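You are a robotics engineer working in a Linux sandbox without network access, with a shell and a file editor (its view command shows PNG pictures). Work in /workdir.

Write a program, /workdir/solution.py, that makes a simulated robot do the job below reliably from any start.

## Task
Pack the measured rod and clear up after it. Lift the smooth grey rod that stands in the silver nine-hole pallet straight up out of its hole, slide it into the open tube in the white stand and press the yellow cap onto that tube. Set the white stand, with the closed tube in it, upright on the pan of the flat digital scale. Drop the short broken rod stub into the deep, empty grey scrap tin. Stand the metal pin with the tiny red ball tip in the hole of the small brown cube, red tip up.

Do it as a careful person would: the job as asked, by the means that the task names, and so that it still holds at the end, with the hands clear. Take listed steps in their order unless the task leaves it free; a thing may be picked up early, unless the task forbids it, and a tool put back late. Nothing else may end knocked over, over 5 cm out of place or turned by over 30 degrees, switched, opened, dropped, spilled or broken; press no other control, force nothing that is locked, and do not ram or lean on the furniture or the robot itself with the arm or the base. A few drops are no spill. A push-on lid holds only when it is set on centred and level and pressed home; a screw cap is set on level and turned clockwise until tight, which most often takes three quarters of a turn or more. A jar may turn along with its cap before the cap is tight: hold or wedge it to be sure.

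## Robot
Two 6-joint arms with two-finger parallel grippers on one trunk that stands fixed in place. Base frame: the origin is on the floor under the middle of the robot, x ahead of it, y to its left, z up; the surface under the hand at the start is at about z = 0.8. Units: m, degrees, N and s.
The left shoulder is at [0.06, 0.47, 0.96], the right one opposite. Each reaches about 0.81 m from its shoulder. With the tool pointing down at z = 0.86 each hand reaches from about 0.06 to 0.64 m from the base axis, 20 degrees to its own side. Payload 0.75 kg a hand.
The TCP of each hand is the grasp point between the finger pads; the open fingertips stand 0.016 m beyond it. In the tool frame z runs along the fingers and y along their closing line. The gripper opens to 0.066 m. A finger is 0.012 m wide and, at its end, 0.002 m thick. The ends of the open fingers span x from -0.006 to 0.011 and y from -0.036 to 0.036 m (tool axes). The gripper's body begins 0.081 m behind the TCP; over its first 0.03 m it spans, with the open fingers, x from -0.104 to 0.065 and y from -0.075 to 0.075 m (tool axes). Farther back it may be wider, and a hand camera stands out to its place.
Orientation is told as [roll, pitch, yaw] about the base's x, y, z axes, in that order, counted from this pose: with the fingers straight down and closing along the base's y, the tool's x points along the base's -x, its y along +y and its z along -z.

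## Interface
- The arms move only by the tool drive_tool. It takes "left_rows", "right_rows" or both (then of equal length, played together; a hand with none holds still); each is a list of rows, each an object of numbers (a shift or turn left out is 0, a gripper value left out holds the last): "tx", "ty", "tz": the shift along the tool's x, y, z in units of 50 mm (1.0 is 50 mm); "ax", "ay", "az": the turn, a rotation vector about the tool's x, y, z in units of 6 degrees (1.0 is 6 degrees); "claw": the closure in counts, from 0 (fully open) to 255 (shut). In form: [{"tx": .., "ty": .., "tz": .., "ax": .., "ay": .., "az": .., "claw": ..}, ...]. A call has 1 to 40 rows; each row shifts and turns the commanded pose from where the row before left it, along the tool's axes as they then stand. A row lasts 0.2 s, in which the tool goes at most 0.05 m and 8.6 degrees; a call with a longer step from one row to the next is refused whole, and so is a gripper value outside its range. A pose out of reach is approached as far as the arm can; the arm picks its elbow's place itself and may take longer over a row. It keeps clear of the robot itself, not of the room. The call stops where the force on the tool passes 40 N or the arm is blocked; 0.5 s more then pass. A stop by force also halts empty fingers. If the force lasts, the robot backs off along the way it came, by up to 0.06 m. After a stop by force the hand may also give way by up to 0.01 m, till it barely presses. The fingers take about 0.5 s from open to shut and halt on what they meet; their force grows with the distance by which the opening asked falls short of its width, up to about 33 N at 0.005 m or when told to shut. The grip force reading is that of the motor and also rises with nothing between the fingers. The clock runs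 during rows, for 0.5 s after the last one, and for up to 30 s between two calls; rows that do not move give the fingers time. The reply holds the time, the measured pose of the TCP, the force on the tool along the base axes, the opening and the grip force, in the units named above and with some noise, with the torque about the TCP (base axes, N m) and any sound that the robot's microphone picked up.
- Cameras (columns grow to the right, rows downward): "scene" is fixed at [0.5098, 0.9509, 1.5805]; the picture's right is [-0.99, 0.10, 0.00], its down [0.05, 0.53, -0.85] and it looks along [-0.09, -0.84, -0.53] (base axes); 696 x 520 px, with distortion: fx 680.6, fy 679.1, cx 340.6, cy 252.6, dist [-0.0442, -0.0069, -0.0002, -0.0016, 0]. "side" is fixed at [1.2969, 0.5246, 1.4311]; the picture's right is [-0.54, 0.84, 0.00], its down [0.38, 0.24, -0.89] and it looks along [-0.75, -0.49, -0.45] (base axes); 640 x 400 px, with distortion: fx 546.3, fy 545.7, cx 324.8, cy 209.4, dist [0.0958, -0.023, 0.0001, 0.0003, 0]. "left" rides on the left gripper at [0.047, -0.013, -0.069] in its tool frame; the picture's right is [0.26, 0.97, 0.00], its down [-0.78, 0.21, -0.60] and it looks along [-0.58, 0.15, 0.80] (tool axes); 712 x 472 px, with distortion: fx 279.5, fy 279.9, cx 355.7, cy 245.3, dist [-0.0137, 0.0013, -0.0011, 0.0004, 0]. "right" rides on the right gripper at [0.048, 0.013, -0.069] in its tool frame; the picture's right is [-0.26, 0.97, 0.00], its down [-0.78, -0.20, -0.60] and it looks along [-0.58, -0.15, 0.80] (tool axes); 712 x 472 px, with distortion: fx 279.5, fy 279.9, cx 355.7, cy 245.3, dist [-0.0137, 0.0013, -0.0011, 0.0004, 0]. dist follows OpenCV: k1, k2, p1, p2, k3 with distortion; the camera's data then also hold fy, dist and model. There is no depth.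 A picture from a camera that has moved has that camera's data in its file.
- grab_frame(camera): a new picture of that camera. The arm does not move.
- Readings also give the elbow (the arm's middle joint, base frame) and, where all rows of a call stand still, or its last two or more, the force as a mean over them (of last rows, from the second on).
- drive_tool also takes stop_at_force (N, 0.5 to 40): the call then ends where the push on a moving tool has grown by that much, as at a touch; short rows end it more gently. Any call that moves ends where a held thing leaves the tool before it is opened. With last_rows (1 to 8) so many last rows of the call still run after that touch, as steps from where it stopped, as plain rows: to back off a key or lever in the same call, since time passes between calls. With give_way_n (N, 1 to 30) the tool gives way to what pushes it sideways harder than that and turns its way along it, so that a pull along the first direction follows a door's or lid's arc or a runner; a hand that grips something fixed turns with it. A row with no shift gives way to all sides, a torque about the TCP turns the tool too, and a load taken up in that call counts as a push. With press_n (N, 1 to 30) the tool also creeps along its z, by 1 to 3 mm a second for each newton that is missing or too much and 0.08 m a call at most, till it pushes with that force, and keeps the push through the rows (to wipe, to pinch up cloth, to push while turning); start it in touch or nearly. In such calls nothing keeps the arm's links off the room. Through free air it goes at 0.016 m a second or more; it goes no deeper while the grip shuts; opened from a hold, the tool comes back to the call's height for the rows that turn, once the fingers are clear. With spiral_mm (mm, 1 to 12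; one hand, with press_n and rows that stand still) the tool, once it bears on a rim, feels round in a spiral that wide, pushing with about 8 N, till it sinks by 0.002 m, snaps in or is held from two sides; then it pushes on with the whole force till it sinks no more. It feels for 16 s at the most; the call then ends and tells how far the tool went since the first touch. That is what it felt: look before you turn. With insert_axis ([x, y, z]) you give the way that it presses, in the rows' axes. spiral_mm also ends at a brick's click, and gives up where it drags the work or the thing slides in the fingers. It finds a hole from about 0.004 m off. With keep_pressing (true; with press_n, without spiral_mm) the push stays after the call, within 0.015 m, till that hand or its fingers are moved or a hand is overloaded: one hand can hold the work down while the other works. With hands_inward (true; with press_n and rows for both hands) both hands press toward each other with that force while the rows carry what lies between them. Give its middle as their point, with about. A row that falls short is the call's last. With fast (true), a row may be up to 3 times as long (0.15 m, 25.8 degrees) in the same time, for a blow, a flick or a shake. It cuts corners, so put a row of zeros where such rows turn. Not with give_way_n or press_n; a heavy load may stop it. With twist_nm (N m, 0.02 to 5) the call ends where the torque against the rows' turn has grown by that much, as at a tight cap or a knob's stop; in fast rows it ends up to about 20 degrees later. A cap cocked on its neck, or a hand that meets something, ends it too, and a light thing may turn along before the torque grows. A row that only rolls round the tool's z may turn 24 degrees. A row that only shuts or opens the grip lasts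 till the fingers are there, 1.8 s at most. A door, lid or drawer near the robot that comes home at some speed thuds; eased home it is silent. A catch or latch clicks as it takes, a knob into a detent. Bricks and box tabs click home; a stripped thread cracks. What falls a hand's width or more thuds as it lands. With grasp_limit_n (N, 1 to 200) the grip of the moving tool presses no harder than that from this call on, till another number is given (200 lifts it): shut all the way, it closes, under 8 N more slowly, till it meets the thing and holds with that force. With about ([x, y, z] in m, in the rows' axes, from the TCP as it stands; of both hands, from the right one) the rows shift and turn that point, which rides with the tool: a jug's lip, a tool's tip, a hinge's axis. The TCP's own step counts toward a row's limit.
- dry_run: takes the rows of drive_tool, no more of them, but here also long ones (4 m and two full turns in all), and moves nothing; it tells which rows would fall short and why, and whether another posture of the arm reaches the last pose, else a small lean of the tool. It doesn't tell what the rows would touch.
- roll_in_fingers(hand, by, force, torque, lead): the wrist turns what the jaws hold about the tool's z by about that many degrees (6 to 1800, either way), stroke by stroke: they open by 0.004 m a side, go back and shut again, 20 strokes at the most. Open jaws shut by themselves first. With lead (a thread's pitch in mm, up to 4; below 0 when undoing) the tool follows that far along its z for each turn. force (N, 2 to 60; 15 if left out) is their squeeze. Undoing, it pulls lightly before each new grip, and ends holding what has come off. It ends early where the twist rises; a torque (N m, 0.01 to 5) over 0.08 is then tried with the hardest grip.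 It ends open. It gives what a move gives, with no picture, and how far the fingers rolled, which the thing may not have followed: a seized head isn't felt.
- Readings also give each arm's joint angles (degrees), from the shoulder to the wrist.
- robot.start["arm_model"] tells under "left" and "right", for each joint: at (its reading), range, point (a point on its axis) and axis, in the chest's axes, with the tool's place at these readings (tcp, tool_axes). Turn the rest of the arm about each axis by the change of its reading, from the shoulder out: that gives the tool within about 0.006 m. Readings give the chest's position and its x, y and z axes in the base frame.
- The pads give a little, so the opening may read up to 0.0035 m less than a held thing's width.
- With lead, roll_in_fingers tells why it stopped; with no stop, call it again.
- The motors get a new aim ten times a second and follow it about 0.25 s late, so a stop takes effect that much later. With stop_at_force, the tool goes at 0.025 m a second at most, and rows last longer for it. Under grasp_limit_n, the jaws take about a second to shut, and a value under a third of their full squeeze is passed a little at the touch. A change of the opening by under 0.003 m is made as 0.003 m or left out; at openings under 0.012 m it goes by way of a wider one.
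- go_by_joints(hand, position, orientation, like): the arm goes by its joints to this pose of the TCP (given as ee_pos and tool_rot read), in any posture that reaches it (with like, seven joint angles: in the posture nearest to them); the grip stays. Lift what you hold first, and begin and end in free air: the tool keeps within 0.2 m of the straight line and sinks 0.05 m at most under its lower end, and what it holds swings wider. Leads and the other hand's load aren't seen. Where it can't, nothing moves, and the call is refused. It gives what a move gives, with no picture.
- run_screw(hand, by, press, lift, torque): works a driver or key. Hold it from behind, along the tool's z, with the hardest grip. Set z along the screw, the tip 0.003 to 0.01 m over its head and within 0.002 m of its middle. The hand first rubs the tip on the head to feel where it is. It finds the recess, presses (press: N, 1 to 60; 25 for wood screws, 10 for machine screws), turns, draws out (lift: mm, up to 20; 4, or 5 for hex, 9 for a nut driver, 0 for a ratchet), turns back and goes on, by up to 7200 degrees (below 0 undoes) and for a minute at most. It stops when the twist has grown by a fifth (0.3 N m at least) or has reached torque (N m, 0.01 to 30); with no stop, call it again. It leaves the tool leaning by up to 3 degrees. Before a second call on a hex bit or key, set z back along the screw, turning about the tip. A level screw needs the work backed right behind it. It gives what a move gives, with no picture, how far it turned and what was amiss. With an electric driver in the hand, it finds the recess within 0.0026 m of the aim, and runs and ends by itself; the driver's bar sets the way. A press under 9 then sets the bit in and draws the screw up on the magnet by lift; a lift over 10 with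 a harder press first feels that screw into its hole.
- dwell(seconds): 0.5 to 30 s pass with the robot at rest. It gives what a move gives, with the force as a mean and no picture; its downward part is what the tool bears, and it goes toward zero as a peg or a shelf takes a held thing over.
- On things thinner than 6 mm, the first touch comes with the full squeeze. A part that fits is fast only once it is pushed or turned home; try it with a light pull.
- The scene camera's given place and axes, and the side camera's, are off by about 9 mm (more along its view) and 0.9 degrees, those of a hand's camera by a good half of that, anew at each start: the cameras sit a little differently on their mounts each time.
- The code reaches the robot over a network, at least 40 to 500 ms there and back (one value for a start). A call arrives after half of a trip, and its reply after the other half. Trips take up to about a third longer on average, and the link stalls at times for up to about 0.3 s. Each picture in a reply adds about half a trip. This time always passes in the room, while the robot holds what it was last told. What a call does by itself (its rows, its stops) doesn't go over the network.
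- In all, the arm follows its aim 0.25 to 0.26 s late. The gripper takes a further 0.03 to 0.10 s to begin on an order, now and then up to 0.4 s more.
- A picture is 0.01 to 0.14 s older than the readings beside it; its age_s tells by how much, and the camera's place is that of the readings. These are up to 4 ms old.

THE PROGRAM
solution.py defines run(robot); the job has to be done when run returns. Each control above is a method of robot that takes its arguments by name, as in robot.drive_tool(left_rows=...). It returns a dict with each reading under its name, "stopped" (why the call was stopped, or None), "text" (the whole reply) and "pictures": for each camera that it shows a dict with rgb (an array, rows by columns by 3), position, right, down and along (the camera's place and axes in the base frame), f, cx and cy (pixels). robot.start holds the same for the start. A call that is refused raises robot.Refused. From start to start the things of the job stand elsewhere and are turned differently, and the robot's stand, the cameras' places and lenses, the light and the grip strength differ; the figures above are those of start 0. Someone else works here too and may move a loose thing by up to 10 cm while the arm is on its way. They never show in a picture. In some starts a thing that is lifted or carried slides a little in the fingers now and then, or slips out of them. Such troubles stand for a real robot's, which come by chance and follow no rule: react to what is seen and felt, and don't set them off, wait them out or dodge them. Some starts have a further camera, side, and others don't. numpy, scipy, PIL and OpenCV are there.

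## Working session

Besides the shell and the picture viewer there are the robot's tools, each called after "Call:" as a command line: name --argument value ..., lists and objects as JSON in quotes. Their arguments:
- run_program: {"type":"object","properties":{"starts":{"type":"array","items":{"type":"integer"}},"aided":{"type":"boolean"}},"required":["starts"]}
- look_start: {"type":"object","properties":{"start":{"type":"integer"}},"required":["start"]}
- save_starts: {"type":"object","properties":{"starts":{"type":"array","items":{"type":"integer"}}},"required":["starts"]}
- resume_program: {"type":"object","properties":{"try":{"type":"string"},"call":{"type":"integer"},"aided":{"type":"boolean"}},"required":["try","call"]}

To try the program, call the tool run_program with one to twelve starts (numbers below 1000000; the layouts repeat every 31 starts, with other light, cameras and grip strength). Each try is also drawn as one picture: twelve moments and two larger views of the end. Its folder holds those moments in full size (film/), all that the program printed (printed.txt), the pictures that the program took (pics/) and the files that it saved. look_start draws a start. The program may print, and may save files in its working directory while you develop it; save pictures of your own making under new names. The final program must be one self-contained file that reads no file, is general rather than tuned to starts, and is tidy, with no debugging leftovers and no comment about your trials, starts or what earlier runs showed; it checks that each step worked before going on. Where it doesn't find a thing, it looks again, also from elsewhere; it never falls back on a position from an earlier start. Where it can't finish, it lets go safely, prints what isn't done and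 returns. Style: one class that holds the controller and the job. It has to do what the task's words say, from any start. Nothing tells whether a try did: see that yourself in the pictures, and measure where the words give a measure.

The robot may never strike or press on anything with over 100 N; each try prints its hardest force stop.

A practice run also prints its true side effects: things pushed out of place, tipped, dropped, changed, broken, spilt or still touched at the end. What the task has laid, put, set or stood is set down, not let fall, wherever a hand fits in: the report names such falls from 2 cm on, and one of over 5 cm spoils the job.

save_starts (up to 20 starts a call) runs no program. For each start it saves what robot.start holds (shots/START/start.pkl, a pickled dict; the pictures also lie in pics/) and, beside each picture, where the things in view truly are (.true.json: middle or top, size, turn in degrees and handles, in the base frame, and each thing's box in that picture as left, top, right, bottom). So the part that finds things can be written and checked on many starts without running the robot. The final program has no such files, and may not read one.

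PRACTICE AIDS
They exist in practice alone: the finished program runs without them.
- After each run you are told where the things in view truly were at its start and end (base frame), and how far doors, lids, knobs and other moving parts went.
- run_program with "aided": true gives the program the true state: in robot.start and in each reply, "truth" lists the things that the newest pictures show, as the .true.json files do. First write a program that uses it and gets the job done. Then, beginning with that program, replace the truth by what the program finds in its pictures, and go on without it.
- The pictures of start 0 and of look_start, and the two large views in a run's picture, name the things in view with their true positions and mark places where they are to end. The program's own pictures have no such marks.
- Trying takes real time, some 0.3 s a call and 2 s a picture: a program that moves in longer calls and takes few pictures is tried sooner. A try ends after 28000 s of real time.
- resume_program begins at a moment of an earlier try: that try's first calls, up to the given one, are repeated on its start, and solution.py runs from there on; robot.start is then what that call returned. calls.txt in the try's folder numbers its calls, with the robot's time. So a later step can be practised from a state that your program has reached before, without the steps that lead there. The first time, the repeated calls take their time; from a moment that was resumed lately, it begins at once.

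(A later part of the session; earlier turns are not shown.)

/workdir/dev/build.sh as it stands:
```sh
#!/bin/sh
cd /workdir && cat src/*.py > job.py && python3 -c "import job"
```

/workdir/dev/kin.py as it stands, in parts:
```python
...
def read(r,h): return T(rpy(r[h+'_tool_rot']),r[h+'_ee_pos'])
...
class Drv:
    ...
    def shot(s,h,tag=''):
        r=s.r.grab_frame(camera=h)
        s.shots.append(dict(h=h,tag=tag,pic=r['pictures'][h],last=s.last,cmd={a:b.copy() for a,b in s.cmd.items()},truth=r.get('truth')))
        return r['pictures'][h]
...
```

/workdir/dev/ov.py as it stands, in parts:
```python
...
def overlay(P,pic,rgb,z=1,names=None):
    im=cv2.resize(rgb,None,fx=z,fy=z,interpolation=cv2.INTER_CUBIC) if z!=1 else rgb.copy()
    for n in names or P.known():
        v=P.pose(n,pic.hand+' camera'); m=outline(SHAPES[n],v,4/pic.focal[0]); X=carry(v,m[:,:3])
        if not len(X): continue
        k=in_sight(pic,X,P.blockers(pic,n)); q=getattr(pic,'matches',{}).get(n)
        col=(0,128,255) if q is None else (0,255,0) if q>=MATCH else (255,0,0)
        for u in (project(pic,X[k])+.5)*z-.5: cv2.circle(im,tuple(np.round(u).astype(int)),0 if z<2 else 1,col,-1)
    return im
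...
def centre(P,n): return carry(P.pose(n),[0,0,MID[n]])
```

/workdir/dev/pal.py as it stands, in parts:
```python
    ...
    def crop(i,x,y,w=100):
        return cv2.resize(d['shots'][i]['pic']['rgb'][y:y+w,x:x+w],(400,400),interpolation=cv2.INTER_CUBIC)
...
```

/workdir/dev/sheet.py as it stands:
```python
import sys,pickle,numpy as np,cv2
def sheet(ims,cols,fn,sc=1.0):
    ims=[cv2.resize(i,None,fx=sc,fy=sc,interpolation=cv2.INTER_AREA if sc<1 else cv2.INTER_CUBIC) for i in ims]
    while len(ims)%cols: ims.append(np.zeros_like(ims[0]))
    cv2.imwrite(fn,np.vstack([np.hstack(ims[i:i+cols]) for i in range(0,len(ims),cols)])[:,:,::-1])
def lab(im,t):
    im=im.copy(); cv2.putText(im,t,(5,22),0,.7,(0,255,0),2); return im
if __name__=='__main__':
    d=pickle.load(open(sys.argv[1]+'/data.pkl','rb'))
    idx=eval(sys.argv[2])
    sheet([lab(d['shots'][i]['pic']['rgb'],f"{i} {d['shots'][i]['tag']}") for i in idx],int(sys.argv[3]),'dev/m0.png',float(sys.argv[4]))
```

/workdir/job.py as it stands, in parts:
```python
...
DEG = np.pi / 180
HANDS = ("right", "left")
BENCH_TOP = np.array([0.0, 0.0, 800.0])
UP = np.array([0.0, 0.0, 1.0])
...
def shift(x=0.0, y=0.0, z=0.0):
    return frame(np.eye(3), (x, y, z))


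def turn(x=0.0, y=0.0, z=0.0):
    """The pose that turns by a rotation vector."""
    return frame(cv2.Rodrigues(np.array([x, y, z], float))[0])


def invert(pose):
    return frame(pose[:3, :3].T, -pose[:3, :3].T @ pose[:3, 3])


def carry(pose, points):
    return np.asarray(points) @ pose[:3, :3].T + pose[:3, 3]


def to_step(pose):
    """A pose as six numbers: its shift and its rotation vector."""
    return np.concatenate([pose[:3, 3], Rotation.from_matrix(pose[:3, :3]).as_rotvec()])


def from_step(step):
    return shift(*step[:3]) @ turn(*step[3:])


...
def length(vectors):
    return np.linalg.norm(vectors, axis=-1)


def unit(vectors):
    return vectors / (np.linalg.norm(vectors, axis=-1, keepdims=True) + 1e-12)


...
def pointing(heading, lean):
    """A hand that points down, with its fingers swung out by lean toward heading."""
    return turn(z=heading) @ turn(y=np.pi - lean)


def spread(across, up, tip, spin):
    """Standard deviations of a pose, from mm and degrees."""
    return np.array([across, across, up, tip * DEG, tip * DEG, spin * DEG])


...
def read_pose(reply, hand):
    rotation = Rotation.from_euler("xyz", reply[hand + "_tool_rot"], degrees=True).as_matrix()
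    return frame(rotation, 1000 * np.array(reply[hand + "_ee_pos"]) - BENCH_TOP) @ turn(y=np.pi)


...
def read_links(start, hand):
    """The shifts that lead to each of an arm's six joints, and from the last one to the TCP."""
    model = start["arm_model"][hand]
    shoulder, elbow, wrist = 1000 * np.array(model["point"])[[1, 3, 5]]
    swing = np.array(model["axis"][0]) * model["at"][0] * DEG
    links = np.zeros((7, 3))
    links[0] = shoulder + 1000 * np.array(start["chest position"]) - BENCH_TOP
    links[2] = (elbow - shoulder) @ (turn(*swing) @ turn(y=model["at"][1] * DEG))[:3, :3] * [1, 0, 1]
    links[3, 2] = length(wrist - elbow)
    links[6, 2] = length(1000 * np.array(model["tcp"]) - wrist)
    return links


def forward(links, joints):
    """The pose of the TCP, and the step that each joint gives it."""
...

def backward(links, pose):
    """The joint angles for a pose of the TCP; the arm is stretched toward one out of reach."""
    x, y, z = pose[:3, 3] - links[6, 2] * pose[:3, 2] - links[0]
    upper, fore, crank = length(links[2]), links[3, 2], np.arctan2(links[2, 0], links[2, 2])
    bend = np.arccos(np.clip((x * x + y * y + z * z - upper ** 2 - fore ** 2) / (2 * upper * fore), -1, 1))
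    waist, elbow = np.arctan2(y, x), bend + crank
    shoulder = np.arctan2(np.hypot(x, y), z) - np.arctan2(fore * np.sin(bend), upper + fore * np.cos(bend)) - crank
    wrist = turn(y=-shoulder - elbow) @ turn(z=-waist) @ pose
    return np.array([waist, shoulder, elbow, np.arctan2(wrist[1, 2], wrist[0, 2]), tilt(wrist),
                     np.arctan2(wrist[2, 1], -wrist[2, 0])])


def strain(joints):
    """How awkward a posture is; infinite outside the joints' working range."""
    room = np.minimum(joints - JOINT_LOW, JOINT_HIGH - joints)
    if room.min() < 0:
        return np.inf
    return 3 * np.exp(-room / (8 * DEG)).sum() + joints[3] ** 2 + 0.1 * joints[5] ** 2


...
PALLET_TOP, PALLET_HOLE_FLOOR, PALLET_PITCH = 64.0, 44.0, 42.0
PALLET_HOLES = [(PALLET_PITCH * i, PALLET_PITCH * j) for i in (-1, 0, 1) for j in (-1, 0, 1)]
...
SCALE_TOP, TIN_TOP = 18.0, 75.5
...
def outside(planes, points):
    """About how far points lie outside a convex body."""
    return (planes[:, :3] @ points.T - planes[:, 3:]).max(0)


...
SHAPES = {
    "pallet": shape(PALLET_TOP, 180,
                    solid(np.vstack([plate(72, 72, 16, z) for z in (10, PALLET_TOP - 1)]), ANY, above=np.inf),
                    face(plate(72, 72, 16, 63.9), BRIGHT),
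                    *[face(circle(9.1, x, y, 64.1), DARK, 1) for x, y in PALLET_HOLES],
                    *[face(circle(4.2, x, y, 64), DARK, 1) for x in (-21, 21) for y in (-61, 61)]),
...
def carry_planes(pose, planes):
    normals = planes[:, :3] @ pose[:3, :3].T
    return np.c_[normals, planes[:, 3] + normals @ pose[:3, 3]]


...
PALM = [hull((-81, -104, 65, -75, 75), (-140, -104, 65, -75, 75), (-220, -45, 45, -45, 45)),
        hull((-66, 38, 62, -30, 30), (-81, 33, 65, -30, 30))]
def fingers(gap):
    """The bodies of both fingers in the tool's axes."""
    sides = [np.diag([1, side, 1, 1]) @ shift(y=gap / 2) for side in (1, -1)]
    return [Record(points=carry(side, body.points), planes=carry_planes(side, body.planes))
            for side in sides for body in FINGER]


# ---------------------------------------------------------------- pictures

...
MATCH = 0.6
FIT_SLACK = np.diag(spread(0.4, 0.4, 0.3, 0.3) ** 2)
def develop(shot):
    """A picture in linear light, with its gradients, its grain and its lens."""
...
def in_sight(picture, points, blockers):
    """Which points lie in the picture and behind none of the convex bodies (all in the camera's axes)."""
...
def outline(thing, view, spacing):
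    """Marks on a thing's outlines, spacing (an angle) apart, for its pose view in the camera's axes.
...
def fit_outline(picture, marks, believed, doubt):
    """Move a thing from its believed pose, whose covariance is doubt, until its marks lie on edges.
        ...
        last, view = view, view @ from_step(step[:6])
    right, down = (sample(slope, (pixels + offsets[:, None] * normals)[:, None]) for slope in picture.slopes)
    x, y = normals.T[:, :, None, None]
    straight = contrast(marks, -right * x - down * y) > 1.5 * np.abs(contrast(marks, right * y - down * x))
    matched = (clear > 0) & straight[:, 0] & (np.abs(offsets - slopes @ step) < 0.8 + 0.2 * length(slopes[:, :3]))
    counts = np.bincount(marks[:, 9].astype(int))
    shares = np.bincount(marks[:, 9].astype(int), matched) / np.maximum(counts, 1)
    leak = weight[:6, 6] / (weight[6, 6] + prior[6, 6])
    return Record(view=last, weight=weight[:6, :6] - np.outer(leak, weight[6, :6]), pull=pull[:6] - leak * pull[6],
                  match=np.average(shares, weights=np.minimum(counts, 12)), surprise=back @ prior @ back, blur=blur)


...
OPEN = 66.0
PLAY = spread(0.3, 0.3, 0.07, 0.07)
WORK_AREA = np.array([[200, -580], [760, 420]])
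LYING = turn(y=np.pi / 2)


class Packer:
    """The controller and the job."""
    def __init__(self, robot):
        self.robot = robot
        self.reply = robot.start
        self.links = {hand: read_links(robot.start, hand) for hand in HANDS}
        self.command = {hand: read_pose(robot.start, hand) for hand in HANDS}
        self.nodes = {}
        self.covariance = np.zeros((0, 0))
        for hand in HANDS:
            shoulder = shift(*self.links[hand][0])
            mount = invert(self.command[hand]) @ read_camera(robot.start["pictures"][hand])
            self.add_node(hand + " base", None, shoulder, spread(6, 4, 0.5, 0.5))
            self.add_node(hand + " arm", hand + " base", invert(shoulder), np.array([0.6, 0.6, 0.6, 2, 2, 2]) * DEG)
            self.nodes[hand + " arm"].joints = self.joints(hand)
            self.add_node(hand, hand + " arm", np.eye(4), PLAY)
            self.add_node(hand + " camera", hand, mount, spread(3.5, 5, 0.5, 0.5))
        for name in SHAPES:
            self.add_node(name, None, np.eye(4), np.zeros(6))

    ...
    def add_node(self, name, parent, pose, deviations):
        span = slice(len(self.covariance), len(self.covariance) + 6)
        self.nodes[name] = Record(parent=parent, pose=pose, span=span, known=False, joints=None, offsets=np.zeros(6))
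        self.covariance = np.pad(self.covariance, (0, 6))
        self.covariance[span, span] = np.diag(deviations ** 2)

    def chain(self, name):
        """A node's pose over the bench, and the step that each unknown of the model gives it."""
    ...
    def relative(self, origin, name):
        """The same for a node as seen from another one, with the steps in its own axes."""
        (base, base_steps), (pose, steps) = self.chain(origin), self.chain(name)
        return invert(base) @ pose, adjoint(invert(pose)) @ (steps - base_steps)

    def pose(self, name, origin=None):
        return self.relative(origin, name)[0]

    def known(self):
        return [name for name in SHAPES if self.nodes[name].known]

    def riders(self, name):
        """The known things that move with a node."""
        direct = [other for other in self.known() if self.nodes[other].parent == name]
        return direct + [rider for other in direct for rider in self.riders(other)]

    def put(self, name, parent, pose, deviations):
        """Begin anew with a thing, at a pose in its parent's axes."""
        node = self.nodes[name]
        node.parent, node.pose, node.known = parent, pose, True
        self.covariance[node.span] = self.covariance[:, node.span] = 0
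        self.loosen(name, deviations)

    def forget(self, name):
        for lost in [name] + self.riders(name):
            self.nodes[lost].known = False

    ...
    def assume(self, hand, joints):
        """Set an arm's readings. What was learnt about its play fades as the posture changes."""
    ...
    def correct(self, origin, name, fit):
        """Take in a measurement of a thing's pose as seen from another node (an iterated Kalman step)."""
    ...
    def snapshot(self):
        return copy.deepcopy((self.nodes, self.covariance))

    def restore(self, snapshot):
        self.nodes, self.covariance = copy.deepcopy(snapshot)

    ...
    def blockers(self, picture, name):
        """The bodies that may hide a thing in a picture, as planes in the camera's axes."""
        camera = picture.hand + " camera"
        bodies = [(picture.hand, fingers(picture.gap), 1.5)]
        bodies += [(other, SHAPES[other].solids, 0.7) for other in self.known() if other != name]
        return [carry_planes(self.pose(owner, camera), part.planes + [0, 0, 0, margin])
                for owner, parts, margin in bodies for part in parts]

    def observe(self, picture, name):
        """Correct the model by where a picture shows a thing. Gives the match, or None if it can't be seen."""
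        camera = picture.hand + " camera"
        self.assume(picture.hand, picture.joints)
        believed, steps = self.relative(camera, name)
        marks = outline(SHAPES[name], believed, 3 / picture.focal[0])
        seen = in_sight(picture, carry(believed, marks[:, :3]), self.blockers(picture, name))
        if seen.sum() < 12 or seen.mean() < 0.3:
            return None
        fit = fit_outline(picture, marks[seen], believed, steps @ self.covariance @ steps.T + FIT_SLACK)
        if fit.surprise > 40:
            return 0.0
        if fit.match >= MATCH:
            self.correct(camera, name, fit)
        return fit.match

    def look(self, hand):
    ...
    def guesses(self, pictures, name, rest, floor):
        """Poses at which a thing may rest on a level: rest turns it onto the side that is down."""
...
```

View /workdir/dev/m0.png

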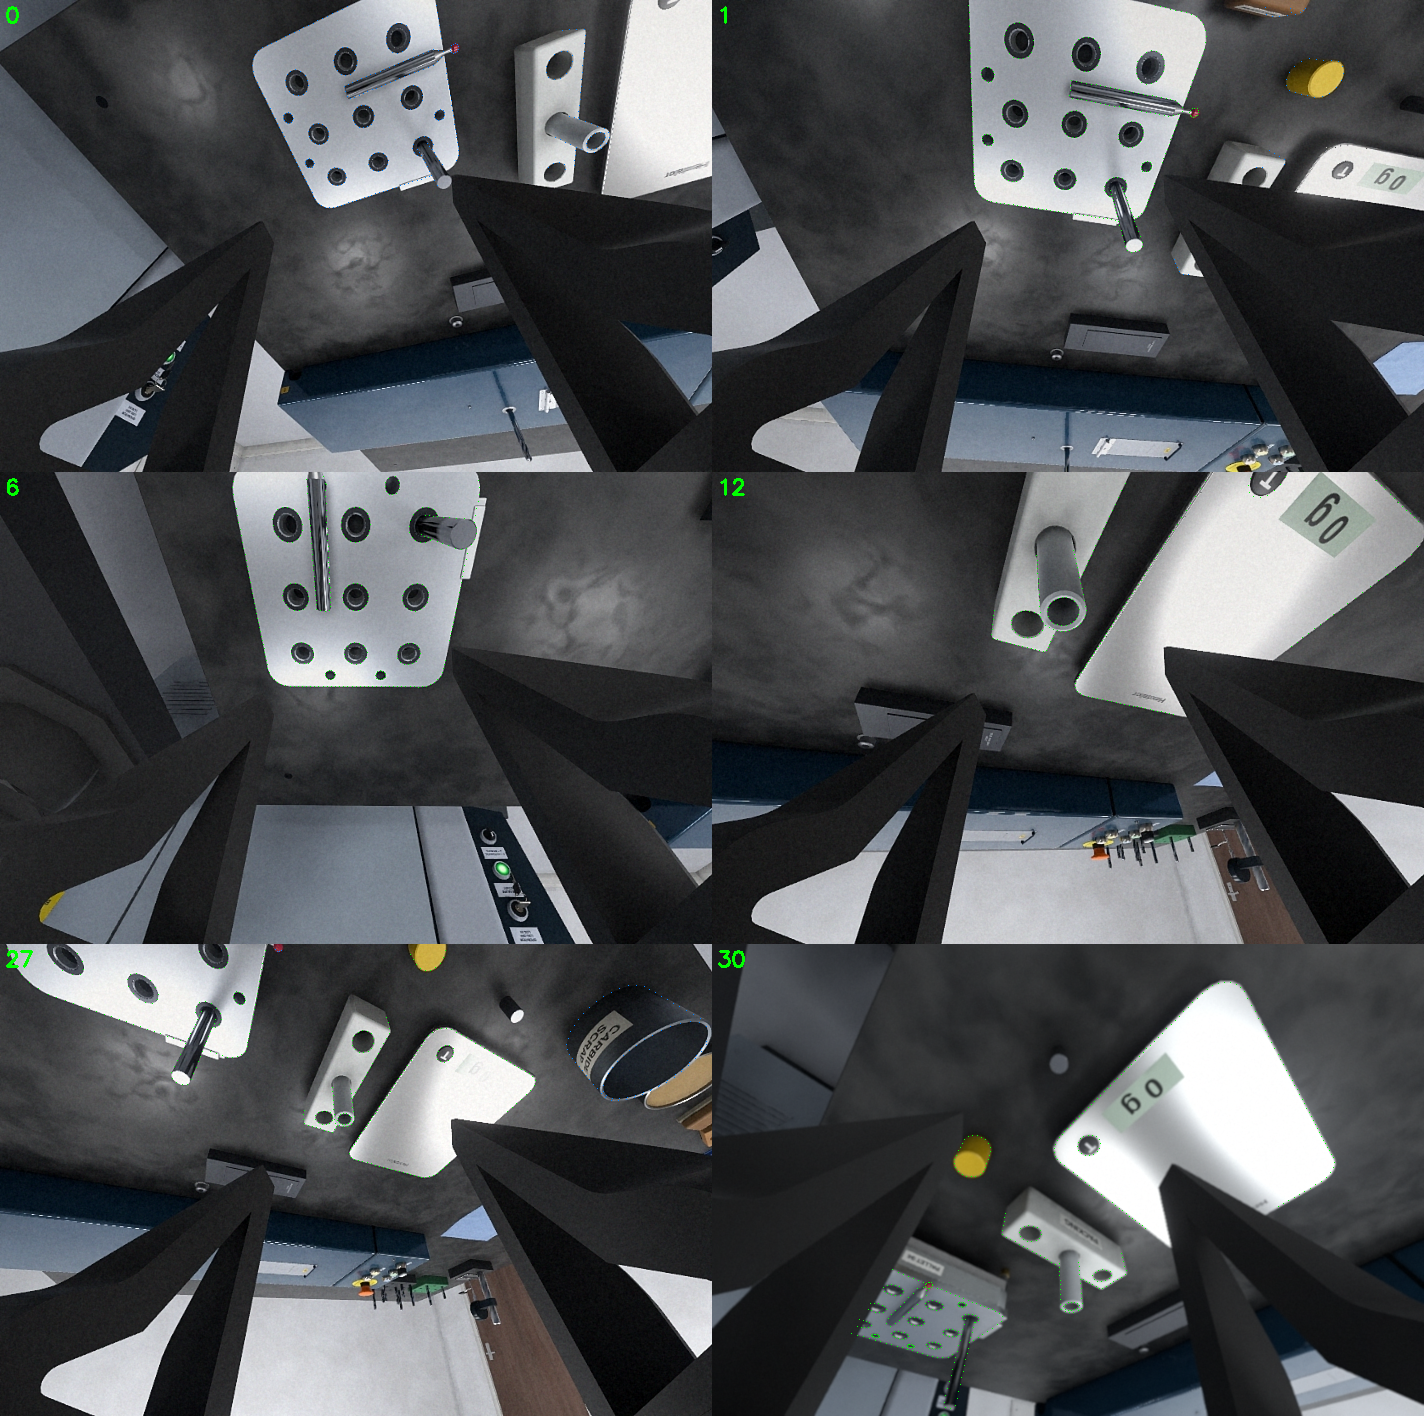

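```bash
cd /workdir && python3 - <<'E'
import re
def sub(f,a,b):
    s=open(f).read(); assert s.count(a)==1,(f,a,s.count(a)); open(f,'w').write(s.replace(a,b))
open('dev/ed.py','w').write('''def sub(f,a,b):
    import glob
    f=glob.glob('/workdir/src/%s*'%f)[0] if isinstance(f,int) else f
    s=open(f).read(); assert s.count(a)==1,(f,a,s.count(a)); open(f,'w').write(s.replace(a,b))
def method(name,text,after=None):
    "replace (or add after another) a def in src"
    import glob,re
    for f in sorted(glob.glob('/workdir/src/*.py')):
        s=open(f).read(); m=re.search(r'^( *)def %s\\(.*?\\n(?=\\n+(?:\\1|)[^ \\n]|\\n*\\Z)'%(after or name),s,re.S|re.M)
        if m:
            text=text.strip('\\n')+'\\n' if text else ''
            gap='\\n' if m.group(1) else '\\n\\n'
            new=s[:m.end()]+gap+text+s[m.end():] if after else s[:m.start()]+text+s[m.end()+(0 if text else len(gap)):]
            open(f,'w').write(new); return
    raise KeyError(after or name)
''')
import sys; sys.path.insert(0,'dev')
from ed import *
sub(10,'def backward(links, pose):','def backward(links, pose, least_bend=0.0):')
sub(10,'''    bend = np.arccos(np.clip((x * x + y * y + z * z - upper ** 2 - fore ** 2) / (2 * upper * fore), -1, 1))
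''','''    stretch = (x * x + y * y + z * z - upper ** 2 - fore ** 2) / (2 * upper * fore)
    bend = np.arccos(np.clip(stretch, -1, np.cos(least_bend)))
''')
sub(40,'''            self.add_node(hand + " base", None, shoulder, spread(6, 4, 0.5, 0.5))
            self.add_node(hand + " arm", hand + " base", invert(shoulder), np.array([0.6, 0.6, 0.6, 2, 2, 2]) * DEG)
''','''            self.add_node(hand + " base", None, shoulder, BASE_DOUBT[hand])
            self.add_node(hand + " arm", hand + " base", invert(shoulder), JOINT_DOUBT)
''')
sub(40,'''PLAY = spread(0.3, 0.3, 0.07, 0.07)
''','''# The right arm's base fixes where the model's bench lies and how it is turned.
BASE_DOUBT = {"right": spread(0.1, 4, 0.5, 0.01), "left": spread(8, 4, 0.5, 1)}
JOINT_DOUBT = np.array([0.01, 0.6, 0.6, 2, 2, 2]) * DEG
PLAY = spread(0.3, 0.3, 0.07, 0.07)
# How far each joint trails its command while its angle grows, and while it shrinks.
TRAIL_GROWING = np.array([0.15, 0.5, 0.55, 0.3, 0.2, 0.3]) * DEG
TRAIL_SHRINKING = np.array([0.15, 1.6, 0.55, 0.3, 0.45, 0.3]) * -DEG
CRUISE = 180.0
SIGHT_LINE = unit(np.array([0.0, -0.45, 1.0]))
''')
method('joints',''); method('gap','')
method('observe','''
    def observe(self, picture, name):
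        """Correct the model by where a picture shows a thing. Gives the fit, or None if it can't be seen."""
        camera = picture.hand + " camera"
        self.assume(picture.hand, picture.joints)
        believed, steps = self.relative(camera, name)
        marks = outline(SHAPES[name], believed, 3 / picture.focal[0])
        seen = in_sight(picture, carry(believed, marks[:, :3]), self.blockers(picture, name))
        if seen.sum() < 12 or seen.mean() < 0.25:
            return None
        fit = fit_outline(picture, marks[seen], believed, steps @ self.covariance @ steps.T + FIT_SLACK)
        fit.shown = seen.mean()
        if fit.match >= MATCH:
            self.correct(camera, name, fit)
        return fit
''')
sub(30,'''    return Record(view=last, weight=weight[:6, :6] - np.outer(leak, weight[6, :6]), pull=pull[:6] - leak * pull[6],
                  match=np.average(shares, weights=np.minimum(counts, 12)), surprise=back @ prior @ back, blur=blur)''',
'''    surprise = back @ prior @ back
    return Record(view=last, weight=weight[:6, :6] - np.outer(leak, weight[6, :6]), pull=pull[:6] - leak * pull[6],
                  match=np.average(shares, weights=np.minimum(counts, 12)) * (surprise < 40), surprise=surprise)''')
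method('look','''
    def photograph(self, hand):
        picture = develop(self.robot.grab_frame(camera=hand)["pictures"][hand])
        picture.hand, picture.joints, picture.gap = hand, self.joints(hand), self.gap(hand)
        return picture

    def look(self, hand):
        """Take a picture and follow every known thing in it."""
        picture = self.photograph(hand)
        picture.fits = {name: fit for name in self.known() if (fit := self.observe(picture, name))}
        picture.seen = {name for name, fit in picture.fits.items() if fit.match >= MATCH}
        return picture
''')
sub(40,'''        camera = picture.hand + " camera"
        bodies = [(picture.hand, fingers''','''        view = invert(self.pose(picture.hand + " camera"))
        bodies = [(picture.hand, fingers''')
sub(40,'''        return [carry_planes(self.pose(owner, camera), part.planes + [0, 0, 0, margin])
                for owner, parts, margin in bodies for part in parts]''','''        return [carry_planes(pose, part.planes + [0, 0, 0, margin])
                for owner, parts, margin in bodies for pose in [view @ self.pose(owner)] for part in parts]''')
sub(40,'''        return self.relative(origin, name)[0]''','''        return invert(self.chain(origin)[0]) @ self.chain(name)[0]''')
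method('choose','''
    def options(self, pictures, name):
        """Where a thing may be, as lists of (parent, pose, deviations); the usual places come first."""
        if name == "tube":
            yield [("stand", np.eye(4), spread(0.7, 0.2, 0.5, 1))] * self.nodes["stand"].known
            return
        if name == "rod" and self.nodes["pallet"].known:
            yield [("pallet", shift(x, y, PALLET_HOLE_FLOOR), spread(0.4, 0.2, 0.5, 1)) for x, y in PALLET_HOLES]
        across = 25 if len(pictures) == 1 else 4
        for rest, floor in RESTS.get(name, [(UPRIGHT, 0.0)]):
            yield [(None, pose, spread(across, 0.2, 0.1, 4)) for pose in self.guesses(pictures, name, rest, floor)]

    def find(self, pictures, name):
        """Search pictures for a thing, and adopt the place that they bear out best."""
        self.forget(name)
        before = best = self.snapshot()
        most = 0.0
        for options in self.options(pictures, name):
            for option in options:
                self.put(name, *option)
                fits = [fit for picture in pictures if (fit := self.observe(picture, name))]
                evidence = sum(fit.shown * (fit.match - 0.5) for fit in fits) - 0.3
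                if evidence > most:
                    most, best = evidence, self.snapshot()
                self.restore(before)
            if most > 0:
                break
        self.restore(best)
        for hand in HANDS:
            self.assume(hand, self.joints(hand))
        return most > 0
''')
sub(40,'''LYING = turn(y=np.pi / 2)
''','''UPRIGHT, LYING, UPSIDE_DOWN = turn(), turn(y=np.pi / 2), turn(y=np.pi)
# The ways in which the small things may rest, each with the height of what they rest on.
RESTS = {
    "rod": [(LYING, floor) for floor in (0.0, SCALE_TOP, PALLET_TOP)],
    "pin": [(LYING, floor) for floor in (PALLET_TOP, 0.0, SCALE_TOP)],
    "cap": [(rest, floor) for floor in (0.0, SCALE_TOP) for rest in (UPRIGHT, LYING)],
    "stub": [(rest, floor) for floor in (0.0, SCALE_TOP) for rest in (UPRIGHT, LYING)],
}
''')
E
cat > src/50_move.py <<'E'

    # ------------------------------------------------------------ moving

    def joints(self, hand):
        return backward(self.links[hand], read_pose(self.reply, hand))

    def gap(self, hand):
        return 1000 * self.reply[hand + "_finger_gap"]

    def joints_for(self, hand, pose):
        """The readings at which a hand truly has a pose."""
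        arm = self.nodes[hand + " arm"]
        as_read = invert(self.nodes[hand + " base"].pose @ arm.pose) @ pose @ invert(self.nodes[hand].pose)
        return backward(self.links[hand], as_read, least_bend=14 * DEG) - arm.offsets

    def drive(self, hand, aims, gap=None, **options):
        """Command a hand through poses, as the robot reads them; gap also sets the fingers."""
        rows = []
        for aim in aims:
            origin = self.command[hand]
            step = to_step(invert(origin) @ aim)
            count = 1 + int(max(length(step[:3]) / 48, length(step[3:]) / (8.3 * DEG)))
            for index in range(1, count + 1):
                reached = origin @ from_step(step * index / count)
                row = to_step(invert(self.command[hand]) @ reached) / np.repeat([50, 6 * DEG], 3)
                rows.append(dict(zip(("tx", "ty", "tz", "ax", "ay", "az"), row.tolist())))
                self.command[hand] = reached
        rows.append({})
        if gap is not None:
            rows[0]["claw"] = round(255 * (1 - min(gap, OPEN) / OPEN))
        for first in range(0, len(rows), 40):
            self.reply = self.robot.drive_tool(**{hand + "_rows": rows[first:first + 40]}, **options)
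            self.assume(hand, self.joints(hand))
            if self.reply["stopped"]:
                self.command[hand] = read_pose(self.reply, hand)
                return False
        return True

    def follow(self, hand, path, gap=None, afresh=False):
        """Drive through joint readings, leading each joint by what its friction holds back."""
        last = self.joints(hand)
        lead = backward(self.links[hand], self.command[hand]) - last
        aims = []
        for joints in path:
            present = 0 if afresh else lead
            wanted = np.where(joints > last, np.maximum(present, TRAIL_GROWING), np.minimum(present, TRAIL_SHRINKING))
            lead = lead + (wanted - lead) * np.minimum(np.abs(joints - last) / (0.6 * DEG), 1)
            aims.append(forward(self.links[hand], joints + lead)[0])
            last = joints
        return self.drive(hand, aims, gap)

    def line(self, hand, start, end, stride):
        """Joint readings along the straight way between two poses."""
        step = to_step(invert(start) @ end)
        count = int(np.ceil(max(length(step[:3]) / stride, length(step[3:]) / (5 * DEG)) - 1e-6))
        return [self.joints_for(hand, start @ from_step(step * (index + 1) / count)) for index in range(count)]

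    def glide(self, hand, goal, gap=None, stride=12):
        return self.follow(hand, self.line(hand, self.pose(hand), goal, stride), gap)

    def nudge(self, hand, way):
        """Shift the command a little, without turning it."""
        now = self.pose(hand)
        here, there = (forward(self.links[hand], self.joints_for(hand, pose))[0] for pose in (now, shift(*way) @ now))
        return self.drive(hand, [shift(*(there - here)[:3, 3]) @ self.command[hand]])

    def miss(self, hand, goal, point):
        """The way from a point of the hand to where the pose goal would put it."""
        return carry(goal, point) - carry(self.pose(hand), point)

    def steer(self, hand, goal, point=(0, 0, 0), within=1.2):
        """Correct the hand until the readings show it at a pose nearby."""
        for _ in range(7):
            miss = self.miss(hand, goal, point)
            askew = length(to_step(invert(goal) @ self.pose(hand))[3:]) > 1.0 * DEG
            if length(miss * [1, 1, 0.6]) < within and not askew:
                return True
            if not (self.glide(hand, goal) if askew or length(miss) > 4 else self.nudge(hand, 0.9 * miss)):
                break
        return False

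    def sink(self, hand, goal, point, stride, within, give=8.0):
        """Lower a point of the hand along the vertical through its goal, waiting while it is off that line.

        Ends there, or where the command has gone on by give while the hand stays. Gives the height left.
        """
        owed = waited = 0
        miss = self.miss(hand, goal, point)
        while miss[2] < -0.6 and owed < give:
            waited = waited + 1 if length(miss[:2]) > within and waited < 3 else 0
            down = 0 if waited else np.clip(-miss[2], 1, stride)
            if not self.nudge(hand, [*np.clip(0.8 * miss[:2], -3, 3), -down]):
                break
            before, miss = miss, self.miss(hand, goal, point)
            sunk = miss[2] - before[2]
            owed = 0 if sunk > max(0.5 * down, 0.5) else owed + down - sunk
        return -self.miss(hand, goal, point)[2]

    def rise(self, hand, height, stride):
        """Lift the hand straight up, correcting it after each stride."""
        start = self.pose(hand)
        for _ in range(int(height / stride) + 6):
            risen = self.pose(hand)[2, 3] - start[2, 3]
            if risen > height:
                return True
            if not self.glide(hand, shift(z=risen + stride) @ start, stride=stride / 3):
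                break
        return False

    def travel(self, hand, goal, gap=None):
        """Go to a pose by way of a height at which the hand and its load pass over everything."""
        bulk = np.vstack([body.points for body in fingers(OPEN) + PALM] + [self.skin(self.riders(hand), hand)])

        def raised(pose):
            return shift(z=max(0, CRUISE - carry(pose, bulk)[:, 2].min())) @ pose

        start = self.pose(hand)
        first, last = self.joints_for(hand, raised(start)), self.joints_for(hand, raised(goal))
        count = 1 + int(max(np.abs(last - first).max() / (6 * DEG), length((goal - start)[:3, 3]) / 35))
        arm = self.nodes[hand + " arm"]
        base = self.pose(hand + " base") @ arm.pose
        across = [self.joints_for(hand, raised(base @ forward(self.links[hand], joints + arm.offsets)[0]))
                  for joints in np.linspace(first, last, count + 1)]
        path = self.line(hand, start, raised(start), 30) + across + across[-1:] + self.line(hand, raised(goal), goal, 22)
        return self.follow(hand, path, gap, afresh=True)

    def park(self, hand):
        side = np.sign(self.links[hand][0, 1])
        rest = shift(290, 430 * side, 270) @ pointing(0, 0)
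        if length((rest - self.pose(hand))[:3, 3]) > 40:
            self.travel(hand, rest)

    def go(self, hand, goal, gap=None):
        """Travel to a pose, with the other hand out of the way."""
        self.park(HANDS[1 - HANDS.index(hand)])
        return self.travel(hand, goal, gap)

    # ------------------------------------------------------------ choosing poses

    def skin(self, names, origin=None):
        """Points on the surfaces of things."""
        return np.vstack([np.zeros((0, 3))] + [carry(self.pose(name, origin), SHAPES[name].skin) for name in names])

    def crowding(self, pose, gap, obstacles):
        """A cost that grows as a hand comes near the bench, the walls or points of other things."""
        near = carry(invert(pose), obstacles)
        near = near[(np.abs(near[:, :2]) < [130, 100]).all(1) & (near[:, 2] < 40)]
        cost = 0.0
        for bodies, margin in ((fingers(gap), 3), (PALM, 6)):
            corners = carry(pose, np.vstack([body.points for body in bodies]))
            room = min([outside(body.planes, near).min(initial=99) for body in bodies]
                       + [2 * corners[:, 2].min(), 590 - np.abs(corners[:, 1]).max(), corners[:, 0].min() - 175])
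            cost += 4 * np.exp((margin - room) / (1.5 * margin)) if room > margin else np.inf
        return cost

    def viewpoints(self, hand, point, distance):
        """Poses, with their costs, from which a hand's camera sees a point clear of the fingers."""
        mount = self.pose(hand + " camera", hand)
        back = shift(*-carry(mount, distance * SIGHT_LINE))
        obstacles = self.skin(set(self.known()) - set(self.riders(hand)))
        views = []
        for heading in np.arange(-180, 180, 30) * DEG:
            for lean in np.array([-25, 0, 20, 40]) * DEG:
                pose = shift(*point) @ pointing(heading, lean) @ back
                cost = strain(self.joints_for(hand, pose)) + 2 * lean ** 2
                if cost < 5:
                    cost += self.crowding(shift(z=-25) @ pose, OPEN + 30, obstacles)
                if cost < 5:
                    views.append((cost, pose))
        return sorted(views, key=lambda view: view[0])

    # ------------------------------------------------------------ searching

    def look_at(self, hands, point, distance):
        """A list with one picture of a point, by the hand that gets there most easily; empty if none does."""
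        views = [(cost, hand, pose) for hand in hands for cost, pose in self.viewpoints(hand, point, distance)[:1]]
        if not views:
            return []
        _, hand, pose = min(views, key=lambda view: view[0])
        self.go(hand, pose, OPEN)
        return [self.look(hand)]

    def novelty(self, hand, pose, name):
        """How much a picture of a thing from a pose would tell about the arm."""
        arm = self.nodes[hand + " arm"]
        present, arm.joints = arm.joints, self.joints_for(hand, pose)
        steps = self.relative(hand + " camera", name)[1] / spread(0.4, 0.6, 0.2, 0.1)[:, None]
        arm.joints = present
        return np.linalg.slogdet(np.eye(6) + steps @ self.covariance @ steps.T)[1]

    def calibrate(self, hand, names, distances):
        """Look at things from the postures that tell most about the arm's and the camera's errors."""
        pictures = []
        for distance in distances:
            views = [(self.novelty(hand, pose, name) - 0.5 * cost, pose) for name in names if self.nodes[name].known
                     for cost, pose in self.viewpoints(hand, carry(self.pose(name), UP * SHAPES[name].top), distance)]
            if views:
                self.go(hand, max(views, key=lambda view: view[0])[1], OPEN)
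                pictures.append(self.look(hand))
        return pictures

    def survey(self):
        """Find the pallet, calibrate the right arm on it, find the other things and calibrate the left arm."""
        pictures = []
        for point in SURVEY:
            pictures += self.look_at(["right"], point, 340)
            if not self.nodes["pallet"].known and self.find(pictures[-1:], "pallet"):
                pictures += self.calibrate("right", ["pallet"], (260, 260, 240))
        for name in SHAPES:
            if not self.nodes[name].known:
                self.find(pictures, name)
        self.calibrate("right", ["pallet", "stand", "cube"], (190, 190, 170))
        self.look_at(["left"], self.pose("scale")[:3, 3], 330)
        self.calibrate("left", ["scale", "tin"], (280, 240, 200))
E
cat > src/90_run.py <<'E'


def run(robot):
    Packer(robot).work()
E
cat > src/60_job.py <<'E'

    def work(self):
        self.survey()
E
python3 - <<'E'
import sys; sys.path.insert(0,'/workdir/dev')
from ed import *
sub(40,'''UPRIGHT, LYING,''','''SURVEY = [(460, -330, 0), (460, -200, 0), (460, -450, 0), (330, -330, 0), (340, -100, 0),
          (580, -130, 0), (560, 30, 0), (400, 100, 0)]
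UPRIGHT, LYING,''')
E
cat > dev/wrap.py <<'E'
"dev wrapper: logs calls and saves snapshots"
import sys,time,pickle,os,traceback,shutil
sys.path[:0]=['/workdir','/workdir/dev']
from ov import *
np.set_printoptions(precision=1,suppress=True,linewidth=220)
F=lambda v:'['+' '.join('%.1f'%x for x in v)+']'
U6=np.array([1,1,1,DEG,DEG,DEG])
class Dev(Packer):
    def __init__(s,robot):
        s.f=open('log.txt','w'); s.n=0; s.np=0; s.depth=0; s.calls=[]; os.makedirs('s',exist_ok=True); shutil.copy('/workdir/job.py','job_used.py')
        class Proxy:
            start=robot.start; Refused=robot.Refused
            def __getattr__(p,k):
                def f(**a):
                    r=getattr(robot,k)(**a); s.n+=1
                    if k=='grab_frame': s.shot=r
                    else:
                        s.calls.append((s.n,k,a,r))
                        if r.get('stopped'): s.say('STOPPED',r['stopped'],loud=True)
                        for key in r:
                            if not key.startswith(('left','right','chest')) and key not in('t','stopped','text','pictures','truth'): s.say('NOTE',key,r[key],loud=True)
                    return r
                return f
        super().__init__(Proxy())
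        pickle.dump({k:v for k,v in robot.start.items()},open('start.pkl','wb'))
    def say(s,*a,loud=False):
        print('%3d'%s.n+' '*s.depth,*a,file=s.f,flush=True)
    def drive(s,hand,aims,gap=None,**o):
        ok=super().drive(hand,aims,gap,**o); P=s.pose(hand); x=''
        if getattr(s,'goal',None) and s.goal[0]==hand: x='miss '+F(Packer.miss(s,*s.goal))+' rot '+F(to_step(invert(P)@s.goal[1])[3:]/DEG)
        s.say('.',hand[0],len(aims),F(P[:3,3]),'lag',F((s.command[hand]-read_pose(s.reply,hand))[:3,3]),'gap %.1f'%s.gap(hand),'Fz %.0f'%s.reply[hand+'_force'][2],x,o or '')
        return ok
    def photograph(s,hand):
        p=super().photograph(hand); s.np+=1; p.no=s.np; s.pic=p; shot=s.shot['pictures'][hand]
        s.rec=dict(shot={**shot,'rgb':cv2.imencode('.png',shot['rgb'])[1]},hand=hand,reply=s.reply,before=s.snapshot(),truth=s.shot.get('truth'),call=s.n,command=dict(s.command))
        s.dump(); return p
    def dump(s):
        s.rec['after']=s.snapshot(); s.rec['matches']={n:f.match for n,f in getattr(s.pic,'fits',{}).items()}
        pickle.dump(s.rec,open('s/%03d.pkl'%s.np,'wb'))
    def look(s,hand,*a,**k):
        p=super().look(hand,*a,**k); s.dump()
        s.say('PIC',p.no,hand[0],' '.join('%s %.2f%s'%(n,f.match,'!%.0f'%f.surprise if f.surprise>12 else '') for n,f in p.fits.items()),' '.join('| %s in hand %s ax %s'%(n,F(s.nodes[n].pose[:3,3]),F([np.arctan2(-s.nodes[n].pose[0,2],-s.nodes[n].pose[2,2])/DEG,s.nodes[n].pose[1,2]/DEG])) for n in s.riders(hand)[:1]))
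        return p
    def state(s):
        s.say('STATE',' '.join('%s%s'%(n,F(centre(s,n))) for n in s.known()))
def traced(name):
    def f(s,*a,**k):
        s.say('>',name,*[x for x in a if isinstance(x,(str,int,float))]); s.depth+=1; old=getattr(s,'goal',None); t=time.process_time()
        if name in('steer','sink'): s.goal=(a[0],a[1],a[2] if len(a)>2 else k.get('point',(0,0,0)))
        try: r=getattr(Packer,name)(s,*a,**k)
        finally: s.depth-=1; s.goal=old
        if isinstance(r,(bool,np.bool_,float,str)) or r is None and name not in('calibrate','park'): s.say('<',name,'%.1f'%r if isinstance(r,float) else r,'cpu %.1f'%(time.process_time()-t) if time.process_time()-t>1.5 else '')
        if s.depth==0: s.state()
        return r
    return f
QUIET='drive follow line glide nudge miss joints gap joints_for add_node chain relative pose known riders put loosen assume correct snapshot restore blockers observe photograph look bench_map support guesses options skin crowding viewpoints novelty travel park work go look_at'.split()
for name,v in list(vars(Packer).items()):
    if callable(v) and name[0]!='_' and name not in QUIET and name not in vars(Dev) and not isinstance(v,staticmethod): setattr(Dev,name,traced(name))
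def main(robot,body=lambda P:P.work()):
    P=Dev(robot)
    try: body(P)
    except Exception: traceback.print_exc(file=P.f); print(traceback.format_exc()[-600:])
    finally:
        P.say('END t',P.reply['t'],'cpu %.0f'%time.process_time()); pickle.dump(dict(calls=P.calls,final=P.snapshot()),open('calls.pkl','wb'))
E
cat > solution.py <<'E'
import sys; sys.path.insert(0,'/workdir/dev')
from wrap import *
def run(robot): main(robot)
E
cat > dev/show.py <<'E'
"show.py run 'pic list' cols scale [crop x0,y0,x1,y1] [raw]"
from ov import *
import pickle,glob
from sheet import sheet,lab
def rundir(r):
    a,b=r.split('_'); return '/workdir/runs/%03d_start%s'%(int(a),b)
def load(run,i,when='after'):
    run=rundir(run); d=pickle.load(open(run+'/s/%03d.pkl'%i,'rb')); d['shot']['rgb']=cv2.imdecode(d['shot']['rgb'],-1)
    r=Record(start=pickle.load(open(run+'/start.pkl','rb')),grab_frame=lambda camera:{'pictures':{camera:d['shot']}})
    P=Packer(r); P.reply=d['reply']; P.restore(d[when]); P.command=d['command']; pic=P.photograph(d['hand']); pic.matches=d['matches']; pic.rgb=d['shot']['rgb']; pic.d=d
    return P,pic
if __name__=='__main__':
    ims=[]; z=float(sys.argv[3]); crop=eval(sys.argv[4]) if len(sys.argv)>4 else None
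    for spec in sys.argv[1].split():
        run,idx=spec.split(':'); idx=eval(idx)
        for i in ([idx] if isinstance(idx,int) else idx):
            P,pic=load(run,i); im=overlay(P,pic,pic.rgb,z,[] if len(sys.argv)>5 else None)
            if crop: im=im[int(crop[1]*z):int(crop[3]*z),int(crop[0]*z):int(crop[2]*z)]
            ims.append(lab(im,'%s:%d'%(run,i)))
    sheet(ims,int(sys.argv[2]),'/workdir/dev/m0.png')
E
sed -i 's/for n in names or P.known():/for n in (P.known() if names is None else names):/; s/interpolation=cv2.INTER_CUBIC) if z/interpolation=cv2.INTER_CUBIC if z>1 else cv2.INTER_AREA) if z/' dev/ov.py
cat > dev/fake.py <<'E'
"smoke test with an ideal arm and a still picture"
import sys,os,pickle; sys.path[:0]=['/workdir','/workdir/dev']
os.makedirs('/tmp/fake',exist_ok=True); os.chdir('/tmp/fake')
from wrap import *
d=pickle.load(open('/workdir/runs/004_start22/data.pkl','rb'))
class R:
    start=d['start']; Refused=KeyError
    def __init__(s): s.p={h:read_pose(s.start,h) for h in HANDS}; s.r={k:v for k,v in s.start.items() if k not in('pictures','arm_model')}
    def grab_frame(s,camera): return {'pictures':{camera:d['shots'][0]['pic']}}
    def drive_tool(s,**k):
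        for h in HANDS:
            for r in k.get(h+'_rows',[]):
                s.p[h]=s.p[h]@from_step(np.array([r.get(a,0) for a in('tx','ty','tz','ax','ay','az')])*np.repeat([50,6*DEG],3))
            s.r={**s.r,h+'_ee_pos':(s.p[h][:3,3]+BENCH_TOP)/1e3,h+'_tool_rot':Rotation.from_matrix((s.p[h]@turn(y=np.pi))[:3,:3]).as_euler('xyz',degrees=True)}
        return s.r
main(R())
E
dev/build.sh && OMP_NUM_THREADS=1 python3 dev/fake.py; grep -v '> find' /tmp/fake/log.txt | cut -c1-150 | head -70
```

```text
  0 > survey
  1  . l 13 [286.8 431.0 273.6] lag [0.0 -0.0 0.0] gap 65.9 Fz 0  
  2  . r 11 [439.7 -335.3 261.9] lag [-0.0 -0.0 0.0] gap 65.9 Fz -1  
  3  PIC 1 r  
  3   > forget pallet
  3   < forget None 
  3  < find True 
  3  > calibrate right
  4   . r 24 [382.2 -224.7 198.6] lag [-0.0 -0.0 -0.0] gap 65.9 Fz -1  
  5   PIC 2 r pallet 0.16!31 
  6   . r 3 [384.1 -222.3 214.2] lag [-0.0 -0.0 -0.0] gap 65.9 Fz -1  
  7   PIC 3 r pallet 0.16!25 
  8   . r 4 [391.4 -239.1 186.4] lag [-0.0 -0.0 -0.0] gap 65.9 Fz -1  
  9   PIC 4 r pallet 0.14 
 10  . r 21 [356.7 -251.9 249.0] lag [-0.0 -0.0 0.0] gap 65.9 Fz -1  
 11  PIC 5 r pallet 0.04 
 12  . r 8 [439.2 -442.7 265.1] lag [-0.0 -0.0 0.0] gap 65.9 Fz -1  
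 13  PIC 6 r pallet 0.11 
 14  . r 8 [304.1 -324.4 270.6] lag [-0.0 -0.0 0.0] gap 65.9 Fz -1  
 15  PIC 7 r pallet 0.05!27 
 16  . r 9 [322.5 -114.1 264.5] lag [-0.0 -0.0 0.0] gap 65.9 Fz -1  
 17  PIC 8 r pallet 0.04!21 
 18  . r 7 [478.7 -183.1 249.6] lag [-0.0 -0.0 0.0] gap 65.9 Fz -1  
 19  PIC 9 r  
 20  . r 11 [459.7 -130.8 183.8] lag [-0.0 -0.0 0.0] gap 65.9 Fz -1  
 21  PIC 10 r  
 22  . r 10 [338.1 7.9 240.1] lag [-0.0 -0.0 0.0] gap 65.9 Fz -1  
 23  PIC 11 r  
 23   > forget scale
 23   < forget None 
 23  < find False 
 23   > forget stand
 23   < forget None 
 23  < find False 
 23   > forget cube
 23   < forget None 
 23  < find False 
 23   > forget tin
 23   < forget None 
 23  < find False 
 23   > forget cap
 23   < forget None 
 23  < find False 
 23   > forget tube
 23   < forget None 
 23  < find False 
 23   > forget rod
 23   < forget None 
 23  < find True cpu 1.6
 23   > forget pin
 23   < forget None 
 23  < find True 
 23   > forget stub
 23   < forget None 
 23  < find True 
 23  > calibrate right
 24   . r 24 [400.0 -268.2 157.5] lag [-0.0 -0.0 0.0] gap 65.9 Fz -1  
 25   PIC 12 r pallet 0.14!38 
 26   . r 7 [398.6 -266.9 156.8] lag [-0.0 -0.0 0.0] gap 65.9 Fz -1  
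 27   PIC 13 r pallet 0.14!33 
 28   . r 8 [406.7 -282.3 145.1] lag [-0.0 -0.0 0.0] gap 65.9 Fz -1  
 29   PIC 14 r pallet 0.08!19 
 29  > calibrate left
 29 < survey None cpu 8.3
 29 STATE pallet[438.8 -324.9 33.0] rod[292.6 -271.1 5.0] pin[253.3 -92.4 5.0] stub[266.3 -264.4 15.0]
 29 END t 0.0 cpu 9
```

```bash
cd /workdir && sed -i "s/^QUIET='drive/QUIET='forget drive/" dev/wrap.py
```

```text
(no output)
```

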